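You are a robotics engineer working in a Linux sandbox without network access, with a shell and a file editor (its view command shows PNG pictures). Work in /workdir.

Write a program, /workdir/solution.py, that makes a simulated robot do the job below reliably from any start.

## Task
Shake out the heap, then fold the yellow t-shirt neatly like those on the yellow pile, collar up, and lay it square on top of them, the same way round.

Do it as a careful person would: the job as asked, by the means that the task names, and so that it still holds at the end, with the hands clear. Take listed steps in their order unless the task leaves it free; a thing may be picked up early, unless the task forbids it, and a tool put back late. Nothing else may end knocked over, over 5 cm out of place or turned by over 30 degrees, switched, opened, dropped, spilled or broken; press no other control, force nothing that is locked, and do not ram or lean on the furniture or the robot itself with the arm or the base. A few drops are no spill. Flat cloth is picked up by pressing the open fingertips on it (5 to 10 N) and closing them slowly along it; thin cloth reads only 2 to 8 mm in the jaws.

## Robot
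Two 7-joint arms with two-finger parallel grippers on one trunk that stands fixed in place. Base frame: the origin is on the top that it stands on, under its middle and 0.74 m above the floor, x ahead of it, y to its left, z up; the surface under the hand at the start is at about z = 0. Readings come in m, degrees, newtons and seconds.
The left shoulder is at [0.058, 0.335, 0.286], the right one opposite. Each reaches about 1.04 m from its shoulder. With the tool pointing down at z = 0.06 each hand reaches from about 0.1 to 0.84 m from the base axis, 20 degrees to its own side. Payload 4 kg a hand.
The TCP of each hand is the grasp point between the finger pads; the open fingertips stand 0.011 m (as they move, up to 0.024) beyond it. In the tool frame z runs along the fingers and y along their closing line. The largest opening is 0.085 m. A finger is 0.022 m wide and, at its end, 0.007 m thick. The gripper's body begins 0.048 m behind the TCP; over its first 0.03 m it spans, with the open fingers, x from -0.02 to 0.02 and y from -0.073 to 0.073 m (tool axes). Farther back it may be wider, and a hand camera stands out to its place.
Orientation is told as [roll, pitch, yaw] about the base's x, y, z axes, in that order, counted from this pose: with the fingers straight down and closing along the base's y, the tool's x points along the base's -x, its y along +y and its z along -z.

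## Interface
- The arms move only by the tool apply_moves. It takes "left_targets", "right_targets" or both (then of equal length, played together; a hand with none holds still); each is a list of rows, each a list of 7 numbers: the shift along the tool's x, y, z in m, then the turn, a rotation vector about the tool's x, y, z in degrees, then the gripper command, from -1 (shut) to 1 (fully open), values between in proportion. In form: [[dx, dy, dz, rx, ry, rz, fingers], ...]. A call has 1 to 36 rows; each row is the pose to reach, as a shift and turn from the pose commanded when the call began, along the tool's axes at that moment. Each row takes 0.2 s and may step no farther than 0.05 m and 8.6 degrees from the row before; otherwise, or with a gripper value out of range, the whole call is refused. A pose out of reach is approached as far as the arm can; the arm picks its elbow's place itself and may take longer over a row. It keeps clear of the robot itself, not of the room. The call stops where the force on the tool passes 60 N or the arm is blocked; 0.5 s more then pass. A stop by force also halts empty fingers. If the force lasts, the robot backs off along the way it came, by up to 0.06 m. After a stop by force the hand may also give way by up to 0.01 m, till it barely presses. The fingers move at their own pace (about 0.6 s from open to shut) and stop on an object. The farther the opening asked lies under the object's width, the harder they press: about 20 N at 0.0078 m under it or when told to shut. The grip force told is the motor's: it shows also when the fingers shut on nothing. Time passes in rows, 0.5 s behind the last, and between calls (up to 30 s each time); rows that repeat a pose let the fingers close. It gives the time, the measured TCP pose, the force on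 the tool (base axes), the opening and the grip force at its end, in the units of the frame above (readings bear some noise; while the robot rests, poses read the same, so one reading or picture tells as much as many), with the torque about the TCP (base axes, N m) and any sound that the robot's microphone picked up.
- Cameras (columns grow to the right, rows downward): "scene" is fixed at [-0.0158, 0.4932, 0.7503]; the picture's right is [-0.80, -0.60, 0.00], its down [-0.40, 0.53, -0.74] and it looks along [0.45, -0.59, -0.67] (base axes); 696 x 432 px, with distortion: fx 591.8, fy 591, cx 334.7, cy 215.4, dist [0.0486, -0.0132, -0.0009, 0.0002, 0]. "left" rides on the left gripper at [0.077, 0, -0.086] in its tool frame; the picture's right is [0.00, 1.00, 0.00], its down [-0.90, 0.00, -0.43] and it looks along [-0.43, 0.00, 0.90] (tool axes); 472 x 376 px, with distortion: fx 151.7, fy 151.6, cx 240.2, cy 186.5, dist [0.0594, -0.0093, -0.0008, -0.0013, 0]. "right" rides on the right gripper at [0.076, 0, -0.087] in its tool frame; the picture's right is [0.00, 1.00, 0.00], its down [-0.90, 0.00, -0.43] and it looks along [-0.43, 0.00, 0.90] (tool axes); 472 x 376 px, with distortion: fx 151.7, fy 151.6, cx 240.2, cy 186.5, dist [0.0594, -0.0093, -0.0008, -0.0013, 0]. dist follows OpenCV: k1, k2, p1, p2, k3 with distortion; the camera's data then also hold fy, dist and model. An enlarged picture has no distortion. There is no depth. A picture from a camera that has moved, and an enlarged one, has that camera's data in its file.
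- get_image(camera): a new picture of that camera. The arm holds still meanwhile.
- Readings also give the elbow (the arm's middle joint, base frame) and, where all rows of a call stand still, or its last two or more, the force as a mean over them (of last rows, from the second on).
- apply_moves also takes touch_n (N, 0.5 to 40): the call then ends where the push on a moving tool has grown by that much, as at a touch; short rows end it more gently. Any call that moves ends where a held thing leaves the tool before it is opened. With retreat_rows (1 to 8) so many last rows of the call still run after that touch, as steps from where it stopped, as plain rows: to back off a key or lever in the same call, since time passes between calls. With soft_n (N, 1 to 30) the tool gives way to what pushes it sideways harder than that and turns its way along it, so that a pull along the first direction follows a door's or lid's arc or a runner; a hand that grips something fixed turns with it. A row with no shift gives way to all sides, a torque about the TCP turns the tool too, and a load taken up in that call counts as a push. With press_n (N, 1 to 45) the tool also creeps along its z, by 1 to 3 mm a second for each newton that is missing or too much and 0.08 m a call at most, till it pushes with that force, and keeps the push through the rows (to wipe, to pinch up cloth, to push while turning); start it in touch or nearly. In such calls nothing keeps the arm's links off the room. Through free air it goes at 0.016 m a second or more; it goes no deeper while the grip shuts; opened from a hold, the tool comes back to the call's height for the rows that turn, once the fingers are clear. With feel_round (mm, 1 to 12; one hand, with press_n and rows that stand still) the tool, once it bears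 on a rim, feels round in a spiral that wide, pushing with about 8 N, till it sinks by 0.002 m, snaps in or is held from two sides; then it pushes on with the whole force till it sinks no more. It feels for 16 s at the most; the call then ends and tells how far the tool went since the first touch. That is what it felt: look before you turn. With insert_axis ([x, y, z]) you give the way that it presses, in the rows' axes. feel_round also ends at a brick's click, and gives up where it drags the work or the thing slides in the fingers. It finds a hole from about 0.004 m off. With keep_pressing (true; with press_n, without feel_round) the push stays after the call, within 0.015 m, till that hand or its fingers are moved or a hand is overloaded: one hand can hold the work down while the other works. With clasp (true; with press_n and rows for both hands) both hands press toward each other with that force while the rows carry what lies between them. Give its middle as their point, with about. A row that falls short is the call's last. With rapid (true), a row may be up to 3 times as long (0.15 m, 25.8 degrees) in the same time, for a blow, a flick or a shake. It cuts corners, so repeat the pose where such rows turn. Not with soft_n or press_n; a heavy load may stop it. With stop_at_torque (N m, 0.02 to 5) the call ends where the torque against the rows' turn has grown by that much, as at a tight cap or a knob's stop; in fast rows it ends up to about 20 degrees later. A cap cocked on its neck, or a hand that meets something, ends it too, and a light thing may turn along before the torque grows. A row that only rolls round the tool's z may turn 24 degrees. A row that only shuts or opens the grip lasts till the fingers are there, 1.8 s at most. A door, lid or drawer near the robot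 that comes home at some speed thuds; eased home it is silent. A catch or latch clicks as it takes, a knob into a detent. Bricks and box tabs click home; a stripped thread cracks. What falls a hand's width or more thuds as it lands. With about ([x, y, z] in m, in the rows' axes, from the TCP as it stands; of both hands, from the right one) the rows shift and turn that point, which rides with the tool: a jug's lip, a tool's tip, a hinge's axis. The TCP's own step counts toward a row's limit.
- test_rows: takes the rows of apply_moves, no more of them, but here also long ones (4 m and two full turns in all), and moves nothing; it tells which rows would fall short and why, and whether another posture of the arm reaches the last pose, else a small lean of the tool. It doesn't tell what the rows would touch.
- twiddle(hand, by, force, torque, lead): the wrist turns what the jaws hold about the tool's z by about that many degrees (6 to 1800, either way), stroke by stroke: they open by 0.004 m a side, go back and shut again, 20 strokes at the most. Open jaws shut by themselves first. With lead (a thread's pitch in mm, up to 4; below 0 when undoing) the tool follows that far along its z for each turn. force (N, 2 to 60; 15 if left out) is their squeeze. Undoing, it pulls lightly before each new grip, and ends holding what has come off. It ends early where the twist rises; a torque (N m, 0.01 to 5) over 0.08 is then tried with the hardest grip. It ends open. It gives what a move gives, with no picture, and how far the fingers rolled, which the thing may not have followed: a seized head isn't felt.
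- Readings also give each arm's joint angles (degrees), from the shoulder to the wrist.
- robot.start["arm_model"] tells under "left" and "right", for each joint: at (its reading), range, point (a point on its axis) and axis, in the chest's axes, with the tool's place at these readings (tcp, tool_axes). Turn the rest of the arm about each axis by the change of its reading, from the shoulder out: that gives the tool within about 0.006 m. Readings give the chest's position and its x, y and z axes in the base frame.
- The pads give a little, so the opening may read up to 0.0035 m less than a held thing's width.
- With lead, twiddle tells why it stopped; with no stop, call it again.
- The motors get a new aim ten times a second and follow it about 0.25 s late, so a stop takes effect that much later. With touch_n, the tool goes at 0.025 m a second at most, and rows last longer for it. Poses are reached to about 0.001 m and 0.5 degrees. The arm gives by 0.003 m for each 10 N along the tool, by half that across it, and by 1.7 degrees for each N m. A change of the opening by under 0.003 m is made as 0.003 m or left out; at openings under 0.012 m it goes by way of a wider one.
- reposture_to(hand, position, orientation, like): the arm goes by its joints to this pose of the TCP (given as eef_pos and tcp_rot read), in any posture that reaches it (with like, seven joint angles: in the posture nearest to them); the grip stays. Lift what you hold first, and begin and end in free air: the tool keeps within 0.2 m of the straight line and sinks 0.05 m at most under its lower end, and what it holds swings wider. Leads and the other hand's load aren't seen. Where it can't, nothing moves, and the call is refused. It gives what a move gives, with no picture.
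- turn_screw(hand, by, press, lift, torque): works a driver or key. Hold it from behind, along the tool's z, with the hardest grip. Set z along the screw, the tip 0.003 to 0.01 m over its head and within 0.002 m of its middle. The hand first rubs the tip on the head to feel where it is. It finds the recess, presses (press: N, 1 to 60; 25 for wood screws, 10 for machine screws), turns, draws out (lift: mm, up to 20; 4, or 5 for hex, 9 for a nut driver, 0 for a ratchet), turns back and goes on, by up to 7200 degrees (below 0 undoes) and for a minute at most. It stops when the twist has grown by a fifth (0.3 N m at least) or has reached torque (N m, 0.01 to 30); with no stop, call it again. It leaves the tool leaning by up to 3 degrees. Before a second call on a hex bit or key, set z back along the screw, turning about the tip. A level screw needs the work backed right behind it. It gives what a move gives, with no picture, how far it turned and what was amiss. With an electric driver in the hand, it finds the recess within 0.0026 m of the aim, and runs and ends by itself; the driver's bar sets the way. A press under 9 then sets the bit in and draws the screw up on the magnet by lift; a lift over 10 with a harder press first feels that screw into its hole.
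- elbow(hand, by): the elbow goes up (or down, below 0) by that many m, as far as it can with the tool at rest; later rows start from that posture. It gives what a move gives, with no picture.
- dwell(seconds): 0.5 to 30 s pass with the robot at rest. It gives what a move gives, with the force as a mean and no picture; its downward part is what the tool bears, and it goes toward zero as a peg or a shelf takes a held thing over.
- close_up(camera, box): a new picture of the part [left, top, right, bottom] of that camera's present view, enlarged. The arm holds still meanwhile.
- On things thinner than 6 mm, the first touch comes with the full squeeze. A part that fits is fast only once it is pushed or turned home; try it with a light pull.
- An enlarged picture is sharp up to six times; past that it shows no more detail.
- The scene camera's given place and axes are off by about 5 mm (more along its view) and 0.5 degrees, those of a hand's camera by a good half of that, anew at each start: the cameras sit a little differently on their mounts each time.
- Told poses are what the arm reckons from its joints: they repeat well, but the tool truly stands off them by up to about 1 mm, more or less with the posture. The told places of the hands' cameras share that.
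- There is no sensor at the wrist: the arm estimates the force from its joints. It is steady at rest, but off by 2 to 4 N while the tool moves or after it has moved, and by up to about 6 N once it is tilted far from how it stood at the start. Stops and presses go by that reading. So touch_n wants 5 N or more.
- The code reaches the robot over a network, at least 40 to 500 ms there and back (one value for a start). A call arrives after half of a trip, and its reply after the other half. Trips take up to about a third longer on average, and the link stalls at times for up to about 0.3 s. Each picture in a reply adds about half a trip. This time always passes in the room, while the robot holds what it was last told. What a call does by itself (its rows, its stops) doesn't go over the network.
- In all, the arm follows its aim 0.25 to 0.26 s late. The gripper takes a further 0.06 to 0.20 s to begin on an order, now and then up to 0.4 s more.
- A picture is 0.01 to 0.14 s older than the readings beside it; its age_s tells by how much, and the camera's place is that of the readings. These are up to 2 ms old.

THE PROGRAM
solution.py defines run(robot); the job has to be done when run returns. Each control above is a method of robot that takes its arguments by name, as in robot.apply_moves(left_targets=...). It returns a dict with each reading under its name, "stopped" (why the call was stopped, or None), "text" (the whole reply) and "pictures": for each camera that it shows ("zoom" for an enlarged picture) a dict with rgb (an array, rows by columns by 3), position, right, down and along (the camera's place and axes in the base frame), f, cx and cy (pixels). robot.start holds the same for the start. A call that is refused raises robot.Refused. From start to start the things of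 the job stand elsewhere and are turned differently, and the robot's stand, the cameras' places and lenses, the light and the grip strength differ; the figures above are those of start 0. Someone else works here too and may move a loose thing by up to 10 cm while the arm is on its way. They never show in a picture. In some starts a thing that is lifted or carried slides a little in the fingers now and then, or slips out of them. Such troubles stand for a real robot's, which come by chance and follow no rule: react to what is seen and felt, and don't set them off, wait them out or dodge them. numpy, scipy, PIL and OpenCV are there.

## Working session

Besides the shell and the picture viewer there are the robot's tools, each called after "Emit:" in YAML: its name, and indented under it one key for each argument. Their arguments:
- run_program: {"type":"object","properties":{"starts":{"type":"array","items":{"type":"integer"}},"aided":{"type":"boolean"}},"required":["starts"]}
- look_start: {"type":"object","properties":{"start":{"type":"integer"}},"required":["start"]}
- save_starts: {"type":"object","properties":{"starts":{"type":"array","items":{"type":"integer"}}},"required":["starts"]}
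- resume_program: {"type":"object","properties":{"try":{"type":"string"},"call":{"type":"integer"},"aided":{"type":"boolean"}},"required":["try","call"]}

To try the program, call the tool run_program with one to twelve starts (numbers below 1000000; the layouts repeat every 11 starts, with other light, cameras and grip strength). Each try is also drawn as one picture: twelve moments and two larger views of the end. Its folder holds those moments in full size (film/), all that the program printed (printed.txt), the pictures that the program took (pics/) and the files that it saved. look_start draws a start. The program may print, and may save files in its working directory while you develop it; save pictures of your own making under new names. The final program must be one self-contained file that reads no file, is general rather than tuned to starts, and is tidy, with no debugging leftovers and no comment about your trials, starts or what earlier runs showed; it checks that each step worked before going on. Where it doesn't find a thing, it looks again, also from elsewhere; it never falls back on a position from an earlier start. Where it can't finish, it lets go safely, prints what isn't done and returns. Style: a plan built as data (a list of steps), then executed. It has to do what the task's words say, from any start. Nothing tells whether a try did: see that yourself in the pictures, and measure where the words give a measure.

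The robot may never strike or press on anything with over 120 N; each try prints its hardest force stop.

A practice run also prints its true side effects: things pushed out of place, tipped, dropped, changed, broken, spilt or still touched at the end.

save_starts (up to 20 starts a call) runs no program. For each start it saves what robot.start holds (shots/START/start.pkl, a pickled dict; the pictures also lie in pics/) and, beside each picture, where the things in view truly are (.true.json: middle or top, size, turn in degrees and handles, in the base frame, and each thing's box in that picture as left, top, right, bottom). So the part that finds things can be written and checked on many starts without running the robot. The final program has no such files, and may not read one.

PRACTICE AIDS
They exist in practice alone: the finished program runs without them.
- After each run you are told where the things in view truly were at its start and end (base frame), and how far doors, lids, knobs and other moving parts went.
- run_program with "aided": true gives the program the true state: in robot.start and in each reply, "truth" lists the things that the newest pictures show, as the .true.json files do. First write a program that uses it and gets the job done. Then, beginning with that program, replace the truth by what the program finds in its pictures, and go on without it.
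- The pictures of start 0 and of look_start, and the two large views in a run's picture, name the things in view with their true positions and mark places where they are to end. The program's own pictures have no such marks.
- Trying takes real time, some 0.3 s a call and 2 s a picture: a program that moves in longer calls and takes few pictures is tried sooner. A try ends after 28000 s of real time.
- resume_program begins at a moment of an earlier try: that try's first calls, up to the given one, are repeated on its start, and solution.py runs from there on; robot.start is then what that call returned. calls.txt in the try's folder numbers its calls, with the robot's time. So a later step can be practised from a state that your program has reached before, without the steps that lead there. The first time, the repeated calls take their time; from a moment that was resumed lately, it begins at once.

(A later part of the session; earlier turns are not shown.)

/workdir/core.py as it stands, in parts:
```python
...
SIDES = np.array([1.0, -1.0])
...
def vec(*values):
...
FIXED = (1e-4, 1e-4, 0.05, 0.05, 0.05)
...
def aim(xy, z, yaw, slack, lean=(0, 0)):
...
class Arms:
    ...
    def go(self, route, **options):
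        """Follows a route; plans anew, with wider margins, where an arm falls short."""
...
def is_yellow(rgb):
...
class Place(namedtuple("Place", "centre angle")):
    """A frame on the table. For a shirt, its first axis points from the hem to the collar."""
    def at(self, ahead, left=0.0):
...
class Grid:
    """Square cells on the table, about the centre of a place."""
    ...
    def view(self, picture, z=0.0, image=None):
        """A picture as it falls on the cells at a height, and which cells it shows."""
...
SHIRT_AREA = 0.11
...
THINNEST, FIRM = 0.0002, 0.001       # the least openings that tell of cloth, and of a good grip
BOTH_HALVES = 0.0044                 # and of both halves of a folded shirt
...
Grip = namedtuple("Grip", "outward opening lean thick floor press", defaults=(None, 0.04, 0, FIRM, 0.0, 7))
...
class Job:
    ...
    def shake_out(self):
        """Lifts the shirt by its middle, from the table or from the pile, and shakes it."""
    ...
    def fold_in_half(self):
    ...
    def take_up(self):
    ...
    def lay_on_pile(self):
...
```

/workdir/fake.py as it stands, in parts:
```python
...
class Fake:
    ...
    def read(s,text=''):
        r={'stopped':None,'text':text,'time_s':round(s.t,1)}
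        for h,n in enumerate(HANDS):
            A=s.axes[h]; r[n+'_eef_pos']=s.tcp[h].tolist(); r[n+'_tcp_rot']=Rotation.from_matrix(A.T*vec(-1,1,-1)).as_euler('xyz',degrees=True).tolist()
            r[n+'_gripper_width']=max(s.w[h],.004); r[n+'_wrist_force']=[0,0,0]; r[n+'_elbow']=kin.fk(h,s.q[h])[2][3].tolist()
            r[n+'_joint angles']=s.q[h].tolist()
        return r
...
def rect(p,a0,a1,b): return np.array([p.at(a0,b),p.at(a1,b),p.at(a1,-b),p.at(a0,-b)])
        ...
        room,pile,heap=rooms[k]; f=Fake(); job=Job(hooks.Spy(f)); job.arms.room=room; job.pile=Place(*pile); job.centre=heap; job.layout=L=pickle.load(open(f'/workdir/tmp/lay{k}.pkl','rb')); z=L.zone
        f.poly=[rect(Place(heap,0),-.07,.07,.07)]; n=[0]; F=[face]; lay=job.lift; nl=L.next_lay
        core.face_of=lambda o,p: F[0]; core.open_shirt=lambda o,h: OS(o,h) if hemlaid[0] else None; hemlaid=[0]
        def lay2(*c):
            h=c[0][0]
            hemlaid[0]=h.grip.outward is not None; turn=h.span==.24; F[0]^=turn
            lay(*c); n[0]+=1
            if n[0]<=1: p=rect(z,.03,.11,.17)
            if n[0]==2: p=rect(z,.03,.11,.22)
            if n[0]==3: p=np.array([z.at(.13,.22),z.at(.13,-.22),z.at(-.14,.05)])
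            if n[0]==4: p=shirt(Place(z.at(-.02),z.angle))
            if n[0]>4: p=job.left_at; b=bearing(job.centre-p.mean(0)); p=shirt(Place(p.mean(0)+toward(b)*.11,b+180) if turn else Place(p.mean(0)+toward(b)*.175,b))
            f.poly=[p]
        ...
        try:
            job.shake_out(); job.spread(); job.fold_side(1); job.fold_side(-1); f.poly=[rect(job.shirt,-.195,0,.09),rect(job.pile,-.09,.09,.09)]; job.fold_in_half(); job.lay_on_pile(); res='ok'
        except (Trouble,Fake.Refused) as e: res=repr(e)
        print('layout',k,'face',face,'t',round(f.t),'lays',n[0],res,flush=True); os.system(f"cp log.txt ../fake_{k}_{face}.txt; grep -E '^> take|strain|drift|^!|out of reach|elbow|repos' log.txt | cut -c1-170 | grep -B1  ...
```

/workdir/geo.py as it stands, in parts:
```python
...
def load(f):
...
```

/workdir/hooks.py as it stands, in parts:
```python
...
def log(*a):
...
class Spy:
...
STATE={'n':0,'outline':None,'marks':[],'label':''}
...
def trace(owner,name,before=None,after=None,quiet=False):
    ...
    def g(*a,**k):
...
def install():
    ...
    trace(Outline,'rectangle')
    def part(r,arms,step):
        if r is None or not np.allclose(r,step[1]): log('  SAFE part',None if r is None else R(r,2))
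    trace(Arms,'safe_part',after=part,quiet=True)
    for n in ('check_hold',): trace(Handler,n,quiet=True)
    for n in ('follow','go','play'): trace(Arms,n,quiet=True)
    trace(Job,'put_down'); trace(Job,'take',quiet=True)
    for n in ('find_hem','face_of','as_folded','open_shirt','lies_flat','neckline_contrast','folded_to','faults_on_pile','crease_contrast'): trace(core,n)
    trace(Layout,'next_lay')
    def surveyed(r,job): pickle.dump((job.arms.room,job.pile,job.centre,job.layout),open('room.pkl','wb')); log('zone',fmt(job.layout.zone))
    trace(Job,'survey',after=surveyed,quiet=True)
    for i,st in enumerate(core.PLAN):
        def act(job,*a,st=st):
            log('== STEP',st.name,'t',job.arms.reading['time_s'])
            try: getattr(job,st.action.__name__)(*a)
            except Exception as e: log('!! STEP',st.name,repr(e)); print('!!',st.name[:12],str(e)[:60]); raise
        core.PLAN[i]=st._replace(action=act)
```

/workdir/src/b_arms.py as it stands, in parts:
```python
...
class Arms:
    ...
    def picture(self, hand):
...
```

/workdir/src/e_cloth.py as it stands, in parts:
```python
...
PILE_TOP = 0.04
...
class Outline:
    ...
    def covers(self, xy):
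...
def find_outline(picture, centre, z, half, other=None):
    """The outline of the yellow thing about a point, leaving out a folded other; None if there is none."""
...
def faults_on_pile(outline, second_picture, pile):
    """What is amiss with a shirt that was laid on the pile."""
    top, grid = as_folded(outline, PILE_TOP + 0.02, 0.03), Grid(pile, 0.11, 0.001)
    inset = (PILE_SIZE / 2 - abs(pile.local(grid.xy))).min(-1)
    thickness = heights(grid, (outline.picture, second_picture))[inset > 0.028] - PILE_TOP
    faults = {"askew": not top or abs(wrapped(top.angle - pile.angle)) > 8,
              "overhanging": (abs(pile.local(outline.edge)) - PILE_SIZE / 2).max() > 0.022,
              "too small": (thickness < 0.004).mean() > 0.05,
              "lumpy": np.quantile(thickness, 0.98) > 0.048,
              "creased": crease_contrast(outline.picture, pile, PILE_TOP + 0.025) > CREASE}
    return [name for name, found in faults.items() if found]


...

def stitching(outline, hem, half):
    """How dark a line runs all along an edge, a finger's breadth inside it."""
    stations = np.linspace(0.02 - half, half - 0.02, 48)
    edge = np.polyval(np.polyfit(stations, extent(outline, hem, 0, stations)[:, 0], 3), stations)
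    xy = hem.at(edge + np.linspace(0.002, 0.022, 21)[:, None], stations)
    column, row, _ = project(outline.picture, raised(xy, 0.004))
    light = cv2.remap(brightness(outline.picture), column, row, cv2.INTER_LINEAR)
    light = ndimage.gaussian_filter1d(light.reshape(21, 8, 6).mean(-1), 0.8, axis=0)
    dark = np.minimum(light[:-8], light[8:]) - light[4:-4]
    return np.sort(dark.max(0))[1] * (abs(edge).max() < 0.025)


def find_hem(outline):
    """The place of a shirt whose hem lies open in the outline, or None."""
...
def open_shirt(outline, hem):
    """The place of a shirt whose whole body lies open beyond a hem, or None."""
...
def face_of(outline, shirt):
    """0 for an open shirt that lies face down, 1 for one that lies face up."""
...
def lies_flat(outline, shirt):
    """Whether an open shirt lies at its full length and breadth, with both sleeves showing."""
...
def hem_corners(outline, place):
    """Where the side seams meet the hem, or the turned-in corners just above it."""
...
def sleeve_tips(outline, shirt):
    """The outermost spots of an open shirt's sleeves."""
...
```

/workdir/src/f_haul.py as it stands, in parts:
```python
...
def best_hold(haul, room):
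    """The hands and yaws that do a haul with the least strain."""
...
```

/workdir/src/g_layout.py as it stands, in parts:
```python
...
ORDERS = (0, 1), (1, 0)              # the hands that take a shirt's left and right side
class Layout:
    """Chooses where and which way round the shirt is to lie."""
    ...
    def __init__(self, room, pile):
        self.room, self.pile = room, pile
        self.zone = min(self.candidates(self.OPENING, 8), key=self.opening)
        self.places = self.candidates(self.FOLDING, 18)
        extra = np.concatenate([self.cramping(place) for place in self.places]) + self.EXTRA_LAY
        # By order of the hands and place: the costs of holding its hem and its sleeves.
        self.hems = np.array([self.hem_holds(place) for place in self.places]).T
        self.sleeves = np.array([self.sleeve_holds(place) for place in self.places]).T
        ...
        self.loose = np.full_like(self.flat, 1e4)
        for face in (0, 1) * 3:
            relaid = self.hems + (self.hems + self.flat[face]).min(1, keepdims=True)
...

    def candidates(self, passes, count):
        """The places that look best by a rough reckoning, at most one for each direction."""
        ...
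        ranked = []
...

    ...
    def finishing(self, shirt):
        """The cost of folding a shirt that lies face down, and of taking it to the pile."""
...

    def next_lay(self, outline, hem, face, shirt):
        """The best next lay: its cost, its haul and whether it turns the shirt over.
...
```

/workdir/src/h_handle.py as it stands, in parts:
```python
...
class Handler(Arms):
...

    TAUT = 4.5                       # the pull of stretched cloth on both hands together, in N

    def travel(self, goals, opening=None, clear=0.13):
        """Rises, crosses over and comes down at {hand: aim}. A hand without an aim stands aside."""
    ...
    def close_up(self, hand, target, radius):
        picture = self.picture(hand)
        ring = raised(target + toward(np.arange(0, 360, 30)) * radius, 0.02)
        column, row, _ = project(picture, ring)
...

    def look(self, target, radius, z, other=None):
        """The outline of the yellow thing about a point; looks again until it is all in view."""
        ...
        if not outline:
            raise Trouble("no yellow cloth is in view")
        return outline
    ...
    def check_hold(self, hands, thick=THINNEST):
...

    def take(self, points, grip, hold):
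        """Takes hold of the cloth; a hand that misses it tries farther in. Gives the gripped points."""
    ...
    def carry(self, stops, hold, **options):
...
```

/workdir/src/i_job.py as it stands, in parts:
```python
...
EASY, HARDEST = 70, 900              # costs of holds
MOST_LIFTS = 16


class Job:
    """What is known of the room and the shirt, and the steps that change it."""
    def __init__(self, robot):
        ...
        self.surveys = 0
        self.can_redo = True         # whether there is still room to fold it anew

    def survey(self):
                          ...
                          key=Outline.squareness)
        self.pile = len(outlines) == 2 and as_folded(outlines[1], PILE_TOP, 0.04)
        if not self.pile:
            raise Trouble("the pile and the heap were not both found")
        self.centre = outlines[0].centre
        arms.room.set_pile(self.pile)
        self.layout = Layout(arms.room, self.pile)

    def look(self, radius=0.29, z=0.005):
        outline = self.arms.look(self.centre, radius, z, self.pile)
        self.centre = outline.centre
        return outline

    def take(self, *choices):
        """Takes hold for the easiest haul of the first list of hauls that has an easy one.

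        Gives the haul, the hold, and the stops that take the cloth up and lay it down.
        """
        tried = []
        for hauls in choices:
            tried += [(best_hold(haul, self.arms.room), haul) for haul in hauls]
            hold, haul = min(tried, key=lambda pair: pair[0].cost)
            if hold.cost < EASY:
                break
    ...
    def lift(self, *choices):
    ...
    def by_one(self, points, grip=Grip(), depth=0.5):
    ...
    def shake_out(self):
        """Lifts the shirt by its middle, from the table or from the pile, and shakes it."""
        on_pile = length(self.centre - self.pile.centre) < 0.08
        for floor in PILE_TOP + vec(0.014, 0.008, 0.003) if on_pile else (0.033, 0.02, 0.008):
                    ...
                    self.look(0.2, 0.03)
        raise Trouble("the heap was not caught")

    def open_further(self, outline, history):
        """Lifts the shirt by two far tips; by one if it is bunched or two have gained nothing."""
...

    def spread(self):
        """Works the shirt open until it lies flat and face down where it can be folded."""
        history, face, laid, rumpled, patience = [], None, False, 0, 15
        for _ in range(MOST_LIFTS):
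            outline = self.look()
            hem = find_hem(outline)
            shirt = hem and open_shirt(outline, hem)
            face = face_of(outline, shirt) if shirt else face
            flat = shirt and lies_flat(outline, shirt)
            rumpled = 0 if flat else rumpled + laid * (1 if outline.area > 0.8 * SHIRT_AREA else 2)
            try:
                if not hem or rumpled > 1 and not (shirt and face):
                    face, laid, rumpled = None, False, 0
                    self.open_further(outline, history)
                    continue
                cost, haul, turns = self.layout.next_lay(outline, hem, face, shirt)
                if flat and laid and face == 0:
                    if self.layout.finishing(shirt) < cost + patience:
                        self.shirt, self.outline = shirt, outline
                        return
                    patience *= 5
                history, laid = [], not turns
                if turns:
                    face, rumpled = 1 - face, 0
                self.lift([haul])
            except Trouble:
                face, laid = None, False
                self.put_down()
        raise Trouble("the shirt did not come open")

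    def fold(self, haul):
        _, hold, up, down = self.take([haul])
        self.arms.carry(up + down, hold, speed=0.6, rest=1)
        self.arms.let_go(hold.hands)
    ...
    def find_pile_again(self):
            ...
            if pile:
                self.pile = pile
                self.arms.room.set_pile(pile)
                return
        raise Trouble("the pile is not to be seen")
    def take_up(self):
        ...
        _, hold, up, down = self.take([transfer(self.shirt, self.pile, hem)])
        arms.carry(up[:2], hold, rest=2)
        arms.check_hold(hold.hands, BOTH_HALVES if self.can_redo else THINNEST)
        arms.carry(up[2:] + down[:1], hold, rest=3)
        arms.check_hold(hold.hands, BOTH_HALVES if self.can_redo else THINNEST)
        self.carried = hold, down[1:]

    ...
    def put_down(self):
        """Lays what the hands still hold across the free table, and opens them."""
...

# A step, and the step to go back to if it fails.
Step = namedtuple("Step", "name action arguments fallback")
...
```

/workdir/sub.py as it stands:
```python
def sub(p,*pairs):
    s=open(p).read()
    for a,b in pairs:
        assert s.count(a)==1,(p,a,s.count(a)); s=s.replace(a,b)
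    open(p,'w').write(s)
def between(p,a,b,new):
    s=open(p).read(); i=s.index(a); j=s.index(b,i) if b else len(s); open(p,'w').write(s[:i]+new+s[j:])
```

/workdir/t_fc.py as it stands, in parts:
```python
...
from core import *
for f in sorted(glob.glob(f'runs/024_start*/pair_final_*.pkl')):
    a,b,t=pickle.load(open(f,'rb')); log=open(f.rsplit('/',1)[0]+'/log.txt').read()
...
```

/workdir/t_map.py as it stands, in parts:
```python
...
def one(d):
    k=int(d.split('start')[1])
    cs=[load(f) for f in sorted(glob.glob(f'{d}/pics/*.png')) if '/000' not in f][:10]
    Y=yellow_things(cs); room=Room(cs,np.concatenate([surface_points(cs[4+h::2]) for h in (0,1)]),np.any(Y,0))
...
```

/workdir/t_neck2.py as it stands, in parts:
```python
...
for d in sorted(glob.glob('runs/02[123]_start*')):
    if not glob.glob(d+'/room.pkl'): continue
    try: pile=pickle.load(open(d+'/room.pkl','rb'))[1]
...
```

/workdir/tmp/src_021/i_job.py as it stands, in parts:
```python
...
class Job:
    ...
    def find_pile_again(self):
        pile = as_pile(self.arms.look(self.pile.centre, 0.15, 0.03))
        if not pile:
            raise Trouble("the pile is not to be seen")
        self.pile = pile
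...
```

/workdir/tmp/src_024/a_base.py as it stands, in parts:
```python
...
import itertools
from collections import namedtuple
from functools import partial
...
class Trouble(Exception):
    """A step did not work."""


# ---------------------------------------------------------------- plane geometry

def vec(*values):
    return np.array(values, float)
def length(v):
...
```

```bash
cd /workdir && cat > ed.py <<'E'
from sub import *
sub('src/a_base.py',('''    """A step did not work."""
''','''    """A step did not work."""


class Unseen(Trouble):
    """A thing is not where it was looked for."""
'''),("from collections import namedtuple","from collections import Counter, namedtuple"))
sub('src/e_cloth.py',("PILE_SIZE / 2).max() > 0.022","PILE_SIZE / 2).max() > 0.018"),
("""def stitching(""",'''def seems_gone(picture, pile):
    """Whether a picture shows something else where the top of the pile should be."""
    grid = Grid(pile, 0.07, 0.01)
    rgb, shown = grid.view(picture, PILE_TOP)
    return (shown & ~is_yellow(rgb)).mean() > 0.15


def stitching('''))
sub('src/h_handle.py',('raise Trouble("no yellow cloth is in view")','raise Unseen("no yellow cloth is in view")'),
("""        picture = self.picture(hand)
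""","""        self.overview = picture = self.picture(hand)
"""),
("""on both hands together, in N
""","""on both hands together, in N
    overview = None                  # the whole picture behind the last close-up
"""))
sub('src/i_job.py',
("""        self.can_redo = True         # whether there is still room to fold it anew
""","""        self.last_try = False        # whether the present step cannot be tried again
"""),
("""        arms.room.set_pile(self.pile)
        self.layout = Layout(arms.room, self.pile)
""","""        self.set_pile(pile)

    def set_pile(self, pile):
        self.pile = pile
        self.arms.room.set_pile(pile)
        if not self.layout or length(pile.centre - self.layout.pile.centre) > 0.03:
            self.layout = Layout(self.arms.room, pile)
"""),
("self.pile = len(outlines) == 2","pile = len(outlines) == 2"),("        if not self.pile:\n","        if not pile:\n"),
("""                self.pile = pile
                self.arms.room.set_pile(pile)
""","""                self.set_pile(pile)
"""),
("""        arms.carry(up[:2], hold, rest=2)
        arms.check_hold(hold.hands, BOTH_HALVES if self.can_redo else THINNEST)
        arms.carry(up[2:] + down[:1], hold, rest=3)
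        arms.check_hold(hold.hands, BOTH_HALVES if self.can_redo else THINNEST)
""","""        for stops in (up[:2], up[2:] + down[:1]):
            arms.carry(stops, hold, rest=3)
            arms.check_hold(hold.hands, THINNEST if self.last_try else BOTH_HALVES)
"""),
("""        history, face, laid, rumpled, patience = [], None, False, 0, 15
""","""        history, face, laid, rumpled, patience = [], None, False, 0, 15
        self.shirt = None
"""),
("""MOST_LIFTS = 16
""","""MOST_LIFTS = 16
HEAP_GRIPS = (Grip(opening=0.055, floor=0.033, press=0), Grip(opening=0.055, floor=0.02, press=0), Grip())
"""))
between('src/i_job.py','    def look(self','    def take(self','''    def look(self, radius=0.29, z=0.005):
        """The shirt's outline. A shirt that is nowhere beside the pile is taken to be on it."""
        try:
            outline = self.arms.look(self.centre, radius, z, self.pile)
        except Unseen:
            self.centre = self.pile.centre
            raise
        if seems_gone(self.arms.overview, self.pile):
            with contextlib.suppress(Trouble):
                self.find_pile_again()
                outline = self.arms.look(self.centre, radius, z, self.pile)
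        self.centre = outline.centre
        return outline

''')
between('src/i_job.py','        on_pile = length','        raise Trouble("the heap was not','''        for grip in HEAP_GRIPS:
            if length(self.centre - self.pile.centre) < 0.08:
                grip = Grip(floor=PILE_TOP + 0.005)
            try:
                self.lift(self.by_one([self.centre], grip, 0.45))
                return
            except Trouble:
                self.put_down()
                with contextlib.suppress(Unseen):
                    self.look(0.2, 0.03)
''')
between('src/i_job.py','# A step, and the step',None,'''# A step, how often it may be tried, and the step to go back to if it fails.
Step = namedtuple("Step", "name action arguments tries fallback")
SURVEY, SHAKE = "find the pile and the heap", "shake out the heap"
SPREAD, FIND = "spread the shirt face down", "find the pile again"
PLAN = [
    Step(SURVEY, Job.survey, (), 3, SURVEY),
    Step(SHAKE, Job.shake_out, (), 3, SHAKE),
    Step(SPREAD, Job.spread, (), 3, SHAKE),
    Step("fold in one side", Job.fold_side, (1,), 5, SPREAD),
    Step("fold in the other side", Job.fold_side, (-1,), 5, SPREAD),
    Step("fold the collar down to the hem", Job.fold_in_half, (), 4, SPREAD),
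    Step(FIND, Job.find_pile_again, (), 3, FIND),
    Step("take up the folded shirt", Job.take_up, (), 4, SPREAD),
    Step("lay the shirt on the pile", Job.lay_on_pile, (), 4, SHAKE),
]


def run(robot):
    job, names, failures, index = Job(robot), [step.name for step in PLAN], Counter(), 0
    while index < len(PLAN):
        step = PLAN[index]
        job.last_try = failures[step.name] + 1 == step.tries
        try:
            step.action(job, *step.arguments)
            index += 1
        except (Trouble, robot.Refused) as trouble:
            job.put_down()
            if job.last_try:
                print(f"Not done: {', '.join(names[index:])} ({trouble}).")
                return
            failures[step.name] += 1
            index = names.index(step.fallback)
''')
E
python3 ed.py && ./build.sh && export OMP_NUM_THREADS=1 OPENBLAS_NUM_THREADS=1 && ls runs/024_start154/pics | head -40 | tr '\n' ' '; cat geo.py | head -20
```

```text
000_left.json 000_left.png 000_right.json 000_right.png 000_scene.json 000_scene.png 006_left.json 006_left.png 007_right.json 007_right.png 010_left.json 010_left.png 011_right.json 011_right.png 013_left.json 013_left.png 014_right.json 014_right.png 017_left.json 017_left.png 018_right.json 018_right.png 020_left.json 020_left.png 022_right.json 022_right.png 025_left.json 025_left.png 026_zoom.json 026_zoom.png 028_right.json 028_right.png 030_zoom.json 030_zoom.png 043_right.json 043_right.png 044_zoom.json 044_zoom.png 057_right.json 057_right.png import json, cv2, numpy as np
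def load(f):
    c=json.load(open(f[:-4]+'.json')); c['rgb']=cv2.imread(f)[...,::-1].copy()
    for k in ('position','right','down','along'): c[k]=np.array(c[k])
    return c
def project(c,P):
    d=P-c['position']; z=d@c['along']; zz=np.maximum(z,1e-3)
    x=d@c['right']/zz; y=d@c['down']/zz
    r2=x*x+y*y
    if 'dist' in c:
        k1,k2,p1,p2,_=c['dist']; r2c=np.minimum(r2,4.5); k=1+k1*r2c+k2*r2c*r2c
        x,y=x*k+2*p1*x*y+p2*(r2+2*x*x), y*k+p1*(r2+2*y*y)+2*p2*x*y
    u=c['f']*x+c['cx']; v=c.get('fy',c['f'])*y+c['cy']
    bad=(z<0.01)|(r2>4.5)
    return np.where(bad,-99,u),np.where(bad,-99,v)
def ortho(c,x0,x1,y0,y1,res,z=0.):
    xs=np.arange(x1,x0,-res); ys=np.arange(y1,y0,-res)
    X,Y=np.meshgrid(xs,ys,indexing='ij')
    u,v=project(c,np.stack([X,Y,np.full_like(X,z)],-1))
    im=cv2.remap(c['rgb'],u.astype('f4'),v.astype('f4'),cv2.INTER_LINEAR)
```

```bash
cd /workdir && export OMP_NUM_THREADS=1 OPENBLAS_NUM_THREADS=1 && cat > t_gone.py <<'E'
import glob,pickle,re
from core import *
import geo
for d in sorted(glob.glob('runs/024_start*')):
    pile=pickle.load(open(d+'/room.pkl','rb'))[1]; fs=sorted(glob.glob(d+'/pics/*.png'),key=lambda f:int(re.findall(r'/(\d+)_',f)[-1])); out=[]
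    for a,b in zip(fs,fs[1:]):
        if 'zoom' in b and 'zoom' not in a:
            p=geo.load(a); g=Grid(pile,.07,.01); rgb,sh=g.view(p,PILE_TOP); out.append(f'{(sh&~is_yellow(rgb)).mean():.1f}/{sh.mean():.1f}'.replace('0.','.'))
    print(d[-3:],*out[2:])
E
python3 t_gone.py
cat > ed.py <<'E'
from sub import *
sub('fake.py',("turn=h.span==.24","turn=h.span==.43"),("job.fold_in_half(); job.lay_on_pile()","job.fold_in_half(); job.take_up(); job.lay_on_pile()"),
("        try:\n            job.shake_out()","        core.faults_on_pile=lambda *a:[]; core.seems_gone=lambda *a:False\n        try:\n            keep=f.poly; f.poly=[rect(job.pile,-.09,.09,.09)]+keep; job.arms.go([{h:aim(vec(.23,.215*SIDES[h]),.43,180,FIXED,(26,0)) for h in (0,1)}]); [job.arms.look(c,.17,.03) for c in (job.pile.centre,heap)[::1-2*face]]; f.poly=keep\n            job.shake_out()"))
E
python3 ed.py; time python3 t_lay.py
```

```text
150 .1/1.0 .1/1.0 .0/1.0 .0/1.0 .0/.0 .0/.3 .0/.5 .0/1.0 .1/.6 .0/.4 .0/1.0 .0/1.0 .0/1.0 .0/1.0 .0/1.0 .0/1.0 .0/1.0 .0/1.0 .0/1.0
151 .0/1.0 .0/1.0 .1/1.0 .1/1.0 .4/1.0 .0/.8 .2/1.0 .0/1.0 .0/1.0 .0/1.0 .0/1.0 .0/1.0 .1/1.0 .1/1.0 .1/1.0 .1/1.0 .0/1.0
152 .0/1.0 .0/1.0 .0/1.0 .0/1.0 .2/1.0 .2/1.0 .1/1.0 .0/1.0 .0/1.0 .0/.6 .0/.6 .0/1.0 .0/1.0 .0/1.0 .0/1.0 .0/1.0 .0/1.0
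153 .1/1.0 .1/1.0 .1/1.0 .0/1.0 .0/1.0 .0/1.0 .3/1.0 .4/1.0 .0/1.0 .0/1.0 .0/1.0 .0/1.0 .0/1.0 .0/1.0 .0/1.0 .0/1.0
154 .0/.7 .0/1.0 .0/1.0 .0/1.0 .0/1.0 .0/1.0 .0/1.0 .0/1.0 .0/1.0 .0/1.0 .0/1.0 .0/1.0 .3/1.0 .6/.9 .0/.6 .0/.6 .0/1.0 .0/1.0 .0/1.0 .0/1.0 .0/1.0 .0/1.0
155 .1/.5 .1/.4 .2/1.0 .0/1.0 .0/1.0 .0/1.0 .5/.9 .3/.4 .0/1.0 .0/.9 .0/.6 .0/1.0 .0/1.0 .0/1.0 .0/1.0 .0/1.0 .0/1.0
156 .0/.9 .2/1.0 .0/.9 .0/.9 .2/1.0 .2/1.0 .0/1.0 .0/1.0 .0/1.0 .6/.7 .1/.1 .3/1.0 .3/1.0 .0/1.0 .0/1.0 .0/1.0 .0/1.0 .0/1.0 .0/1.0
157 .2/1.0 .1/1.0 .0/.9 .0/.9 .0/.9 .6/.8 .0/.9 .0/.9 .0/.9 .6/.8 .3/.9 .0/1.0 .0/.8 .5/.6 .1/.1 .4/1.0 .4/1.0 .5/1.0 .0/.9 .0/.9 .2/1.0
158 .0/1.0 .0/1.0 .0/.5 .0/1.0 .2/1.0 .5/1.0 .6/1.0 .3/1.0 .0/1.0 .2/1.0 .0/1.0 .0/.7 .1/1.0 .5/.9 .0/1.0 .0/1.0 .2/1.0
159 .1/.8 .1/.8 .0/1.0 .0/1.0 .0/.9 .0/1.0 .3/1.0 .0/1.0 .0/1.0 .0/1.0 .3/1.0 .2/1.0 .0/.7 .0/.7 .0/1.0 .0/1.0 .0/1.0 .0/1.0 .0/1.0 .0/1.0
160 .0/1.0 .0/1.0 .1/1.0 .2/1.0 .1/1.0 .4/1.0 .0/1.0 .0/1.0 .0/1.0 .0/1.0 .4/.9 .2/.6 .0/1.0 .0/1.0 .0/1.0 .0/1.0 .0/1.0 .0/1.0 .0/1.0 .0/1.0 .0/1.0
168 .0/.0 .0/.0 .0/.0 .0/.0
0 28s n18 zone [ 0.48 -0.02] 30 cramp 7 tips 6 | o0 89 up89 [0.53 0.02] 270 cr4 hem14 sh55 [10, 2, 15, 279] | o1 26 up119 [ 0.38 -0.12] 210 cr4 hem1 sh11 [7, 1, 9, 4]
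1 35s n18 zone [0.43 0.21] 315 cramp 3 tips 11 | o0 121 up142 [0.45 0.26] 30 cr2 hem20 sh1511 [1, 0, 59, 39] | o1 55 up178 [0.33 0.16] 225 cr10 hem5 sh59 [1, 2, 20, 17]
2 28s n18 zone [0.47 0.16] 315 cramp 0 tips 2 | o0 27 up66 [0.46 0.09] 90 cr1 hem7 sh8 [3, 5, 6, 5] | o1 22 up71 [0.48 0.13] 105 cr1 hem7 sh5 [2, 3, 5, 4]
3 27s n18 zone [0.49 0.19] 165 cramp 0 tips 2 | o0 41 up72 [0.51 0.16] 105 cr1 hem22 sh17 [3, 7, 5, 3] | o1 27 up85 [0.51 0.16] 105 cr1 hem9 sh6 [3, 7, 5, 3]
4 23s n18 zone [ 0.47 -0.01] 180 cramp 0 tips 5 | o0 54 up57 [0.46 0.03] 270 cr0 hem6 sh47 [4, 3, 5, 36] | o1 20 up83 [ 0.38 -0.11] 210 cr1 hem1 sh3 [4, 1, 9, 4]
5 27s n18 zone [0.46 0.37] 345 cramp 0 tips 5 | o0 99 up109 [0.5  0.02] 60 cr14 hem5 sh1670 [2, 9, 26, 42] | o1 35 up135 [ 0.43 -0.06] 240 cr11 hem6 sh27 [4, 2, 8, 4]
6 27s n18 zone [ 0.43 -0.09] 285 cramp 45 tips 10 | o0 155 up257 [ 0.45 -0.06] 285 cr63 hem9 sh4 [6, 4, 58, 15] | o1 55 up304 [ 0.35 -0.09] 210 cr18 hem8 sh94 [4, 4, 16, 4]
7 20s n18 zone [ 0.36 -0.02] 195 cramp 8 tips 7 | o0 52 up99 [ 0.3  -0.06] 255 cr8 hem10 sh19 [5, 6, 4, 19] | o1 41 up105 [ 0.34 -0.07] 210 cr0 hem5 sh34 [2, 1, 19, 14]
8 26s n18 zone [ 0.43 -0.05] 285 cramp 5 tips 7 | o0 61 up97 [ 0.44 -0.04] 285 cr8 hem6 sh4 [6, 4, 22, 16] | o1 35 up121 [ 0.34 -0.05] 210 cr2 hem5 sh45 [2, 2, 17, 7]
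9 29s n18 zone [0.34 0.21] 135 cramp 0 tips 2 | o0 71 up81 [0.41 0.23] 120 cr0 hem33 sh22 [7, 12, 11, 8] | o1 44 up101 [0.41 0.23] 120 cr0 hem5 sh82 [7, 12, 11, 8]
10 28s n18 zone [ 0.44 -0.08] 285 cramp 41 tips 12 | o0 88 up180 [ 0.25 -0.07] 255 cr15 hem6 sh119 [6, 51, 11, 11] | o1 46 up181 [ 0.39 -0.07] 195 cr11 hem3 sh62 [6, 1, 21, 5]
real	2m49.270s
user	5m7.114s
sys	0m0.251s
```

```bash
cd /workdir && export OMP_NUM_THREADS=1 OPENBLAS_NUM_THREADS=1 && cat > ed.py <<'E'
from sub import *
between('src/e_cloth.py','def seems_gone','def stitching','''def has_moved(pile, picture, outline):
    """Whether a picture shows yellow beside the pile's place that is no part of the shirt's outline."""
    stray = find_outline(picture, pile.centre, 0.02, 0.2, pile)
    return bool(stray) and outline.covers(stray.points).mean() < 0.3


''')
sub('src/i_job.py',("seems_gone(self.arms.overview, self.pile)","has_moved(self.pile, self.arms.overview, outline)"))
sub('fake.py',("core.seems_gone","core.has_moved"))
E
python3 ed.py && ./build.sh && cat > t_gone.py <<'E'
import glob,pickle,re
from core import *
import geo
for d in sorted(glob.glob('runs/024_start15*')):
    pile=pickle.load(open(d+'/room.pkl','rb'))[1]; fs=sorted(glob.glob(d+'/pics/*.png'),key=lambda f:int(re.findall(r'/(\d+)_',f)[-1])); out=[]
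    wide=[geo.load(a) for a,b in zip(fs,fs[1:]) if 'zoom' in b and 'zoom' not in a]
    for f in sorted(glob.glob(d+'/o*.pkl'))[2:]:
        pic,target,radius,z,t=pickle.load(open(f,'rb'))
        if length(target-pile.centre)<.03: break
        p=min(wide[::-1],key=lambda p:length(p['position']-pic['position'])); r=''
        for sh in (0,.06):
            q=Place(pile.at(sh),pile.angle); o=find_outline(pic,target,z,radius+.1,q); r+=str(int(has_moved(q,p,o)))
        out.append(r)
    print(d[-3:],*out)
E
python3 t_gone.py; bash fk.sh
```

```text
150 01 01 00 01 00 00 00 00 00 01 01
151 00 00 00 00 00 00 00 00 00 00
152 00 00 00 00 00 00 00 00 00
153 01 01 00 00 00 01 00 00 00
154 00 01 01 00 00 00 01 01 00 00 00 01 00 00 00
155 00 00 00 00 00 00 00 00 00
156 00 00 00 00 00 00 01 00 00 00 00 00
157 00 00 00 00 00 00 00 00 00 00 00 00 00 00 00 00 00 00 00 00
158 00 00 00 00 00 00 00 00 00 00 00 00 00 00 00 00
159 00 00 01 00 00 00 00 00 00 00 00 00
layout 0 face 0 t 283 lays 7 Trouble('a hand has lost its cloth')
layout 0 face 1 t 301 lays 7 Trouble('a hand has lost its cloth')
  strain 3.5 clutterR0 165 at 0 of 3 [[0.2, -0.01, 0.02, 110.78, 25.42, 15.02], [0.37, -0.33, 0.02, 202.95, 2.32, 11.54]]
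layout 1 face 0 t 241 lays 5 Trouble('a hand has lost its cloth')
  strain 4.4 apartL 25 at 0 of 3 [[0.23, 0.12, 0.02, 186.62, -14.31, -15.38], [0.46, 0.3, 0.02, 367.27, -2.17, 11.53]]
layout 1 face 1 t 510 lays 17 Trouble('the shirt did not come open')
layout 2 face 0 t 277 lays 5 Trouble('a hand has lost its cloth')
layout 2 face 1 t 312 lays 7 Trouble('a hand has lost its cloth')
layout 3 face 0 t 250 lays 5 Trouble('a hand has lost its cloth')
layout 3 face 1 t 330 lays 7 Trouble('a hand has lost its cloth')
layout 4 face 0 t 214 lays 5 Trouble('a hand has lost its cloth')
layout 4 face 1 t 302 lays 8 Trouble('a hand has lost its cloth')
layout 5 face 0 t 280 lays 6 Trouble('a hand has lost its cloth')
layout 5 face 1 t 278 lays 7 Trouble('a hand has lost its cloth')
layout 6 face 0 t 231 lays 5 Trouble('a hand has lost its cloth')
  strain 3.1 bend- 7 at 0 of 8 [[0.57, -0.11, 0.0, 209.65, -0.04, -0.04], [0.38, -0.31, 0.01, 233.55, 5.49, 8.25]]
layout 6 face 1 t 310 lays 7 Trouble('a hand has lost its cloth')
layout 7 face 0 t 225 lays 5 Trouble('a hand has lost its cloth')
layout 7 face 1 t 277 lays 7 Trouble('a hand has lost its cloth')
layout 8 face 0 t 293 lays 6 Trouble('a hand has lost its cloth')
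layout 8 face 1 t 322 lays 7 Trouble('a hand has lost its cloth')
layout 9 face 0 t 232 lays 5 Trouble('a hand has lost its cloth')
layout 9 face 1 t 311 lays 6 Trouble('a hand has lost its cloth')
layout 10 face 0 t 235 lays 5 Trouble('a hand has lost its cloth')
  strain 3.1 clutterL1 88 at 0 of 7 [[0.07, -0.15, 0.01, 172.87, 3.29, -0.14], [0.37, -0.22, 0.01, 337.95, -3.07, 0.25]]
layout 10 face 1 t 313 lays 7 Trouble('a hand has lost its cloth')
```

```bash
cd /workdir && export OMP_NUM_THREADS=1 OPENBLAS_NUM_THREADS=1 && grep -E "next_lay|^> take" tmp/fake_1_1.txt | cut -c1-200 | tail -12; cat > ed.py <<'E'
from sub import *
sub('fake.py',("max(s.w[h],.004)","max(s.w[h],.007)"))
between('src/g_layout.py','        for face in (0, 1) * 3:','    def candidates','''        for face in (0, 0, 0, 1, 1, 1):
            relaid = self.hems + (self.hems + self.flat[face]).min(1, keepdims=True)
            self.loose[face] = relaid.min(0) + extra
            self.flat[face] = np.minimum(self.flat[face], self.loose[face])
            turned = self.sleeves + (self.sleeves[::-1] + self.loose[0]).min(1, keepdims=True)
            self.flat[1] = np.minimum(self.flat[1], turned.min(0) + extra)

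''')
between('src/g_layout.py','    def next_lay',None,'''    def best_lay(self, lay, holds, rest):
        """The cost and the haul of the best of the lays toward the likeliest places."""
        hauls = [(lay(self.places[index], hands), rest[index]) for order, hands in enumerate(ORDERS)
                 for index in (holds[order] + rest).argsort()[:4]]
        return min(((best_hold(haul, self.room).cost + later, haul) for haul, later in hauls),
                   key=lambda choice: choice[0])

    def hem_lay(self, outline, hem, face):
        """The best lay by the hem; the face is None while it is unknown."""
        rest = self.flat.mean(0) if face is None else self.flat[face]
        return self.best_lay(partial(by_hem, hem_corners(outline, hem), hem), self.hems, rest)

    def turn(self, outline, shirt):
        """The best way to turn over a shirt that lies open and face up."""
        lay = partial(turning_over, sleeve_tips(outline, shirt), shirt)
        return self.best_lay(lay, self.sleeves[::-1], self.loose[0])

''')
between('src/i_job.py','    def spread(self)','    def fold(self','''    def spread(self):
        """Works the shirt open until it lies flat and face down where it can be folded."""
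        history, face, self.shirt = [], None, None
        lays = rumpled = 0           # lays by the hem in a row, and how many left it rumpled
        for _ in range(MOST_LIFTS):
            outline = self.look()
            hem = find_hem(outline)
            shirt = hem and open_shirt(outline, hem)
            face = face_of(outline, shirt) if shirt else face
            flat = shirt and lies_flat(outline, shirt)
            rumpled = 0 if flat or not lays else rumpled + (1 if outline.area > 0.8 * SHIRT_AREA else 2)
            try:
                if not hem or rumpled > 1 and not (shirt and face):
                    face, lays = None, 0
                    self.open_further(outline, history)
                    continue
                cost, haul = self.layout.hem_lay(outline, hem, face)
                cost, history = cost + 3 * 5 ** lays, []
                if flat and lays and face == 0 and self.layout.finishing(shirt) < cost:
                    self.shirt, self.outline = shirt, outline
                    return
                lays += 1
                if shirt and face:
                    turning_cost, turning = self.layout.turn(outline, shirt)
                    if turning_cost < cost:
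                        face, lays, haul = 0, 0, turning
                self.lift([haul])
            except Trouble:
                face, lays = None, 0
                self.put_down()
        raise Trouble("the shirt did not come open")

''')
sub('hooks.py',("trace(Layout,'next_lay')","trace(Layout,'hem_lay'); trace(Layout,'turn'); trace(Layout,'finishing',quiet=True)"))
sub('fake.py',("; nl=L.next_lay",""))
E
python3 ed.py && ./build.sh && python3 t_lay.py && bash fk.sh
```

```text
> next_lay O([0.39, 0.23],0.1239,True) P([0.39, 0.23],15) 1 P([0.388, 0.23],15) 
< next_lay (157.994,Haul(0, 1)->[[0.19, 0.31], [0.25, 0.06]],False)
> take [[0.186, 0.302], [0.251, 0.066]] ([[-0.257, 0.966], [0.257, -0.966]],0.032,0,0.001,0.000,7) (23.936,(0,1),(194.906,194.906)) 
> next_lay O([0.39, 0.23],0.1239,True) P([0.39, 0.23],15) 1 P([0.388, 0.23],15) 
< next_lay (157.994,Haul(0, 1)->[[0.19, 0.31], [0.25, 0.06]],False)
> take [[0.186, 0.302], [0.251, 0.066]] ([[-0.257, 0.966], [0.257, -0.966]],0.032,0,0.001,0.000,7) (23.936,(0,1),(194.906,194.906)) 
> next_lay O([0.39, 0.23],0.1239,True) P([0.39, 0.23],15) 1 P([0.388, 0.23],15) 
< next_lay (157.994,Haul(0, 1)->[[0.19, 0.31], [0.25, 0.06]],False)
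> take [[0.186, 0.302], [0.251, 0.066]] ([[-0.257, 0.966], [0.257, -0.966]],0.032,0,0.001,0.000,7) (23.936,(0,1),(194.906,194.906)) 
> next_lay O([0.39, 0.23],0.1239,True) P([0.39, 0.23],15) 1 P([0.388, 0.23],15) 
< next_lay (157.994,Haul(0, 1)->[[0.19, 0.31], [0.25, 0.06]],False)
> take [[0.186, 0.302], [0.251, 0.066]] ([[-0.257, 0.966], [0.257, -0.966]],0.032,0,0.001,0.000,7) (23.936,(0,1),(194.906,194.906)) 
0 26s n18 zone [ 0.48 -0.02] 30 cramp 7 tips 6 | o0 89 up89 [0.53 0.02] 270 cr4 hem14 sh55 [10, 2, 15, 279] | o1 26 up119 [ 0.38 -0.12] 210 cr4 hem1 sh11 [7, 1, 9, 4]
1 32s n18 zone [0.43 0.21] 315 cramp 3 tips 11 | o0 121 up142 [0.45 0.26] 30 cr2 hem20 sh1511 [1, 0, 59, 39] | o1 55 up178 [0.33 0.16] 225 cr10 hem5 sh59 [1, 2, 20, 17]
2 26s n18 zone [0.47 0.16] 315 cramp 0 tips 2 | o0 27 up66 [0.46 0.09] 90 cr1 hem7 sh8 [3, 5, 6, 5] | o1 22 up71 [0.48 0.13] 105 cr1 hem7 sh5 [2, 3, 5, 4]
3 25s n18 zone [0.49 0.19] 165 cramp 0 tips 2 | o0 41 up72 [0.51 0.16] 105 cr1 hem22 sh17 [3, 7, 5, 3] | o1 27 up85 [0.51 0.16] 105 cr1 hem9 sh6 [3, 7, 5, 3]
4 20s n18 zone [ 0.47 -0.01] 180 cramp 0 tips 5 | o0 54 up57 [0.46 0.03] 270 cr0 hem6 sh47 [4, 3, 5, 36] | o1 20 up83 [ 0.38 -0.11] 210 cr1 hem1 sh3 [4, 1, 9, 4]
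5 25s n18 zone [0.46 0.37] 345 cramp 0 tips 5 | o0 99 up109 [0.5  0.02] 60 cr14 hem5 sh1670 [2, 9, 26, 42] | o1 35 up135 [ 0.43 -0.06] 240 cr11 hem6 sh27 [4, 2, 8, 4]
6 30s n18 zone [ 0.43 -0.09] 285 cramp 45 tips 10 | o0 155 up257 [ 0.45 -0.06] 285 cr63 hem9 sh4 [6, 4, 58, 15] | o1 55 up304 [ 0.35 -0.09] 210 cr18 hem8 sh94 [4, 4, 16, 4]
7 24s n18 zone [ 0.36 -0.02] 195 cramp 8 tips 7 | o0 52 up99 [ 0.3  -0.06] 255 cr8 hem10 sh19 [5, 6, 4, 19] | o1 41 up105 [ 0.34 -0.07] 210 cr0 hem5 sh34 [2, 1, 19, 14]
8 27s n18 zone [ 0.43 -0.05] 285 cramp 5 tips 7 | o0 61 up97 [ 0.44 -0.04] 285 cr8 hem6 sh4 [6, 4, 22, 16] | o1 35 up121 [ 0.34 -0.05] 210 cr2 hem5 sh45 [2, 2, 17, 7]
9 29s n18 zone [0.34 0.21] 135 cramp 0 tips 2 | o0 71 up81 [0.41 0.23] 120 cr0 hem33 sh22 [7, 12, 11, 8] | o1 44 up101 [0.41 0.23] 120 cr0 hem5 sh82 [7, 12, 11, 8]
10 26s n18 zone [ 0.44 -0.08] 285 cramp 41 tips 12 | o0 88 up180 [ 0.25 -0.07] 255 cr15 hem6 sh119 [6, 51, 11, 11] | o1 46 up181 [ 0.39 -0.07] 195 cr11 hem3 sh62 [6, 1, 21, 5]
layout 0 face 0 t 295 lays 7 ok
layout 0 face 1 t 314 lays 7 ok
  strain 3.5 clutterR0 165 at 0 of 3 [[0.2, -0.01, 0.02, 110.78, 25.42, 15.02], [0.37, -0.33, 0.02, 202.95, 2.32, 11.54]]
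layout 1 face 0 t 254 lays 5 ok
  strain 4.4 apartL 25 at 0 of 3 [[0.23, 0.12, 0.02, 186.62, -14.31, -15.38], [0.46, 0.3, 0.02, 367.27, -2.17, 11.53]]
layout 1 face 1 t 373 lays 9 ok
  strain 4.9 tallR4 185 at 13 of 14 [[0.43, 0.46, 0.01, 199.25, -0.34, -0.12], [0.54, 0.05, 0.01, 217.95, 6.32, -4.97]]
  strain 4.8 tallR4 185 at 18 of 19 [[0.43, 0.46, 0.01, 198.94, -0.34, -0.12], [0.54, 0.05, 0.01, 219.06, 6.44, -4.84]]
  strain 5.0 tallR4 185 at 23 of 24 [[0.43, 0.46, 0.01, 199.18, -0.34, -0.12], [0.54, 0.05, 0.01, 219.95, 6.82, -4.25]]
  strain 4.3 apartL 25 at 0 of 3 [[0.23, 0.12, 0.02, 186.59, -14.34, -15.43], [0.46, 0.3, 0.01, 366.94, -2.18, 11.55]]
layout 2 face 0 t 281 lays 5 ok
layout 2 face 1 t 321 lays 7 ok
layout 3 face 0 t 255 lays 5 ok
layout 3 face 1 t 334 lays 7 ok
layout 4 face 0 t 219 lays 5 ok
layout 4 face 1 t 307 lays 8 ok
layout 5 face 0 t 283 lays 6 ok
layout 5 face 1 t 289 lays 7 ok
layout 6 face 0 t 236 lays 5 ok
  strain 3.1 bend- 7 at 0 of 8 [[0.57, -0.11, 0.0, 209.65, -0.04, -0.04], [0.38, -0.31, 0.01, 233.55, 5.49, 8.25]]
layout 6 face 1 t 319 lays 7 ok
layout 7 face 0 t 231 lays 5 ok
layout 7 face 1 t 284 lays 7 ok
layout 8 face 0 t 298 lays 6 ok
layout 8 face 1 t 327 lays 7 ok
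layout 9 face 0 t 240 lays 5 ok
layout 9 face 1 t 318 lays 6 ok
layout 10 face 0 t 245 lays 5 ok
  strain 3.1 clutterL1 88 at 0 of 7 [[0.07, -0.15, 0.01, 172.87, 3.29, -0.14], [0.37, -0.22, 0.01, 337.95, -3.07, 0.25]]
layout 10 face 1 t 318 lays 7 ok
```

```bash
cd /workdir && cat > e5.py <<'E'
import sys; sys.path.insert(0,'/workdir')
import core, hooks, traceback, pickle
from core import *
from hooks import log
fp=core.faults_on_pile
def faults_on_pile(outline,second,pile):
    pickle.dump((outline.picture,second,None),open(f'pair_final_{hooks.STATE["n"]:02d}.pkl','wb')); return fp(outline,second,pile)
core.faults_on_pile=faults_on_pile
lop=Job.lay_on_pile
def lay_on_pile(self):
    try: lop(self); print('final ok')
    except Trouble as e: print('final',e)
    log('== STEP unpile'); self.shake_out(); self.shirt=None; self.find_pile_again()
Job.lay_on_pile=lay_on_pile
hooks.install(); hooks.LIMIT[0]=46*60
def run(robot):
    try: core.run(hooks.Spy(robot))
    except Exception as e: hooks.log(traceback.format_exc()); print('CRASH',repr(e)[:80])
E
cp e5.py solution.py; rm -rf tmp/src_025; cp -r src tmp/src_025
```

```text
(no output)
```

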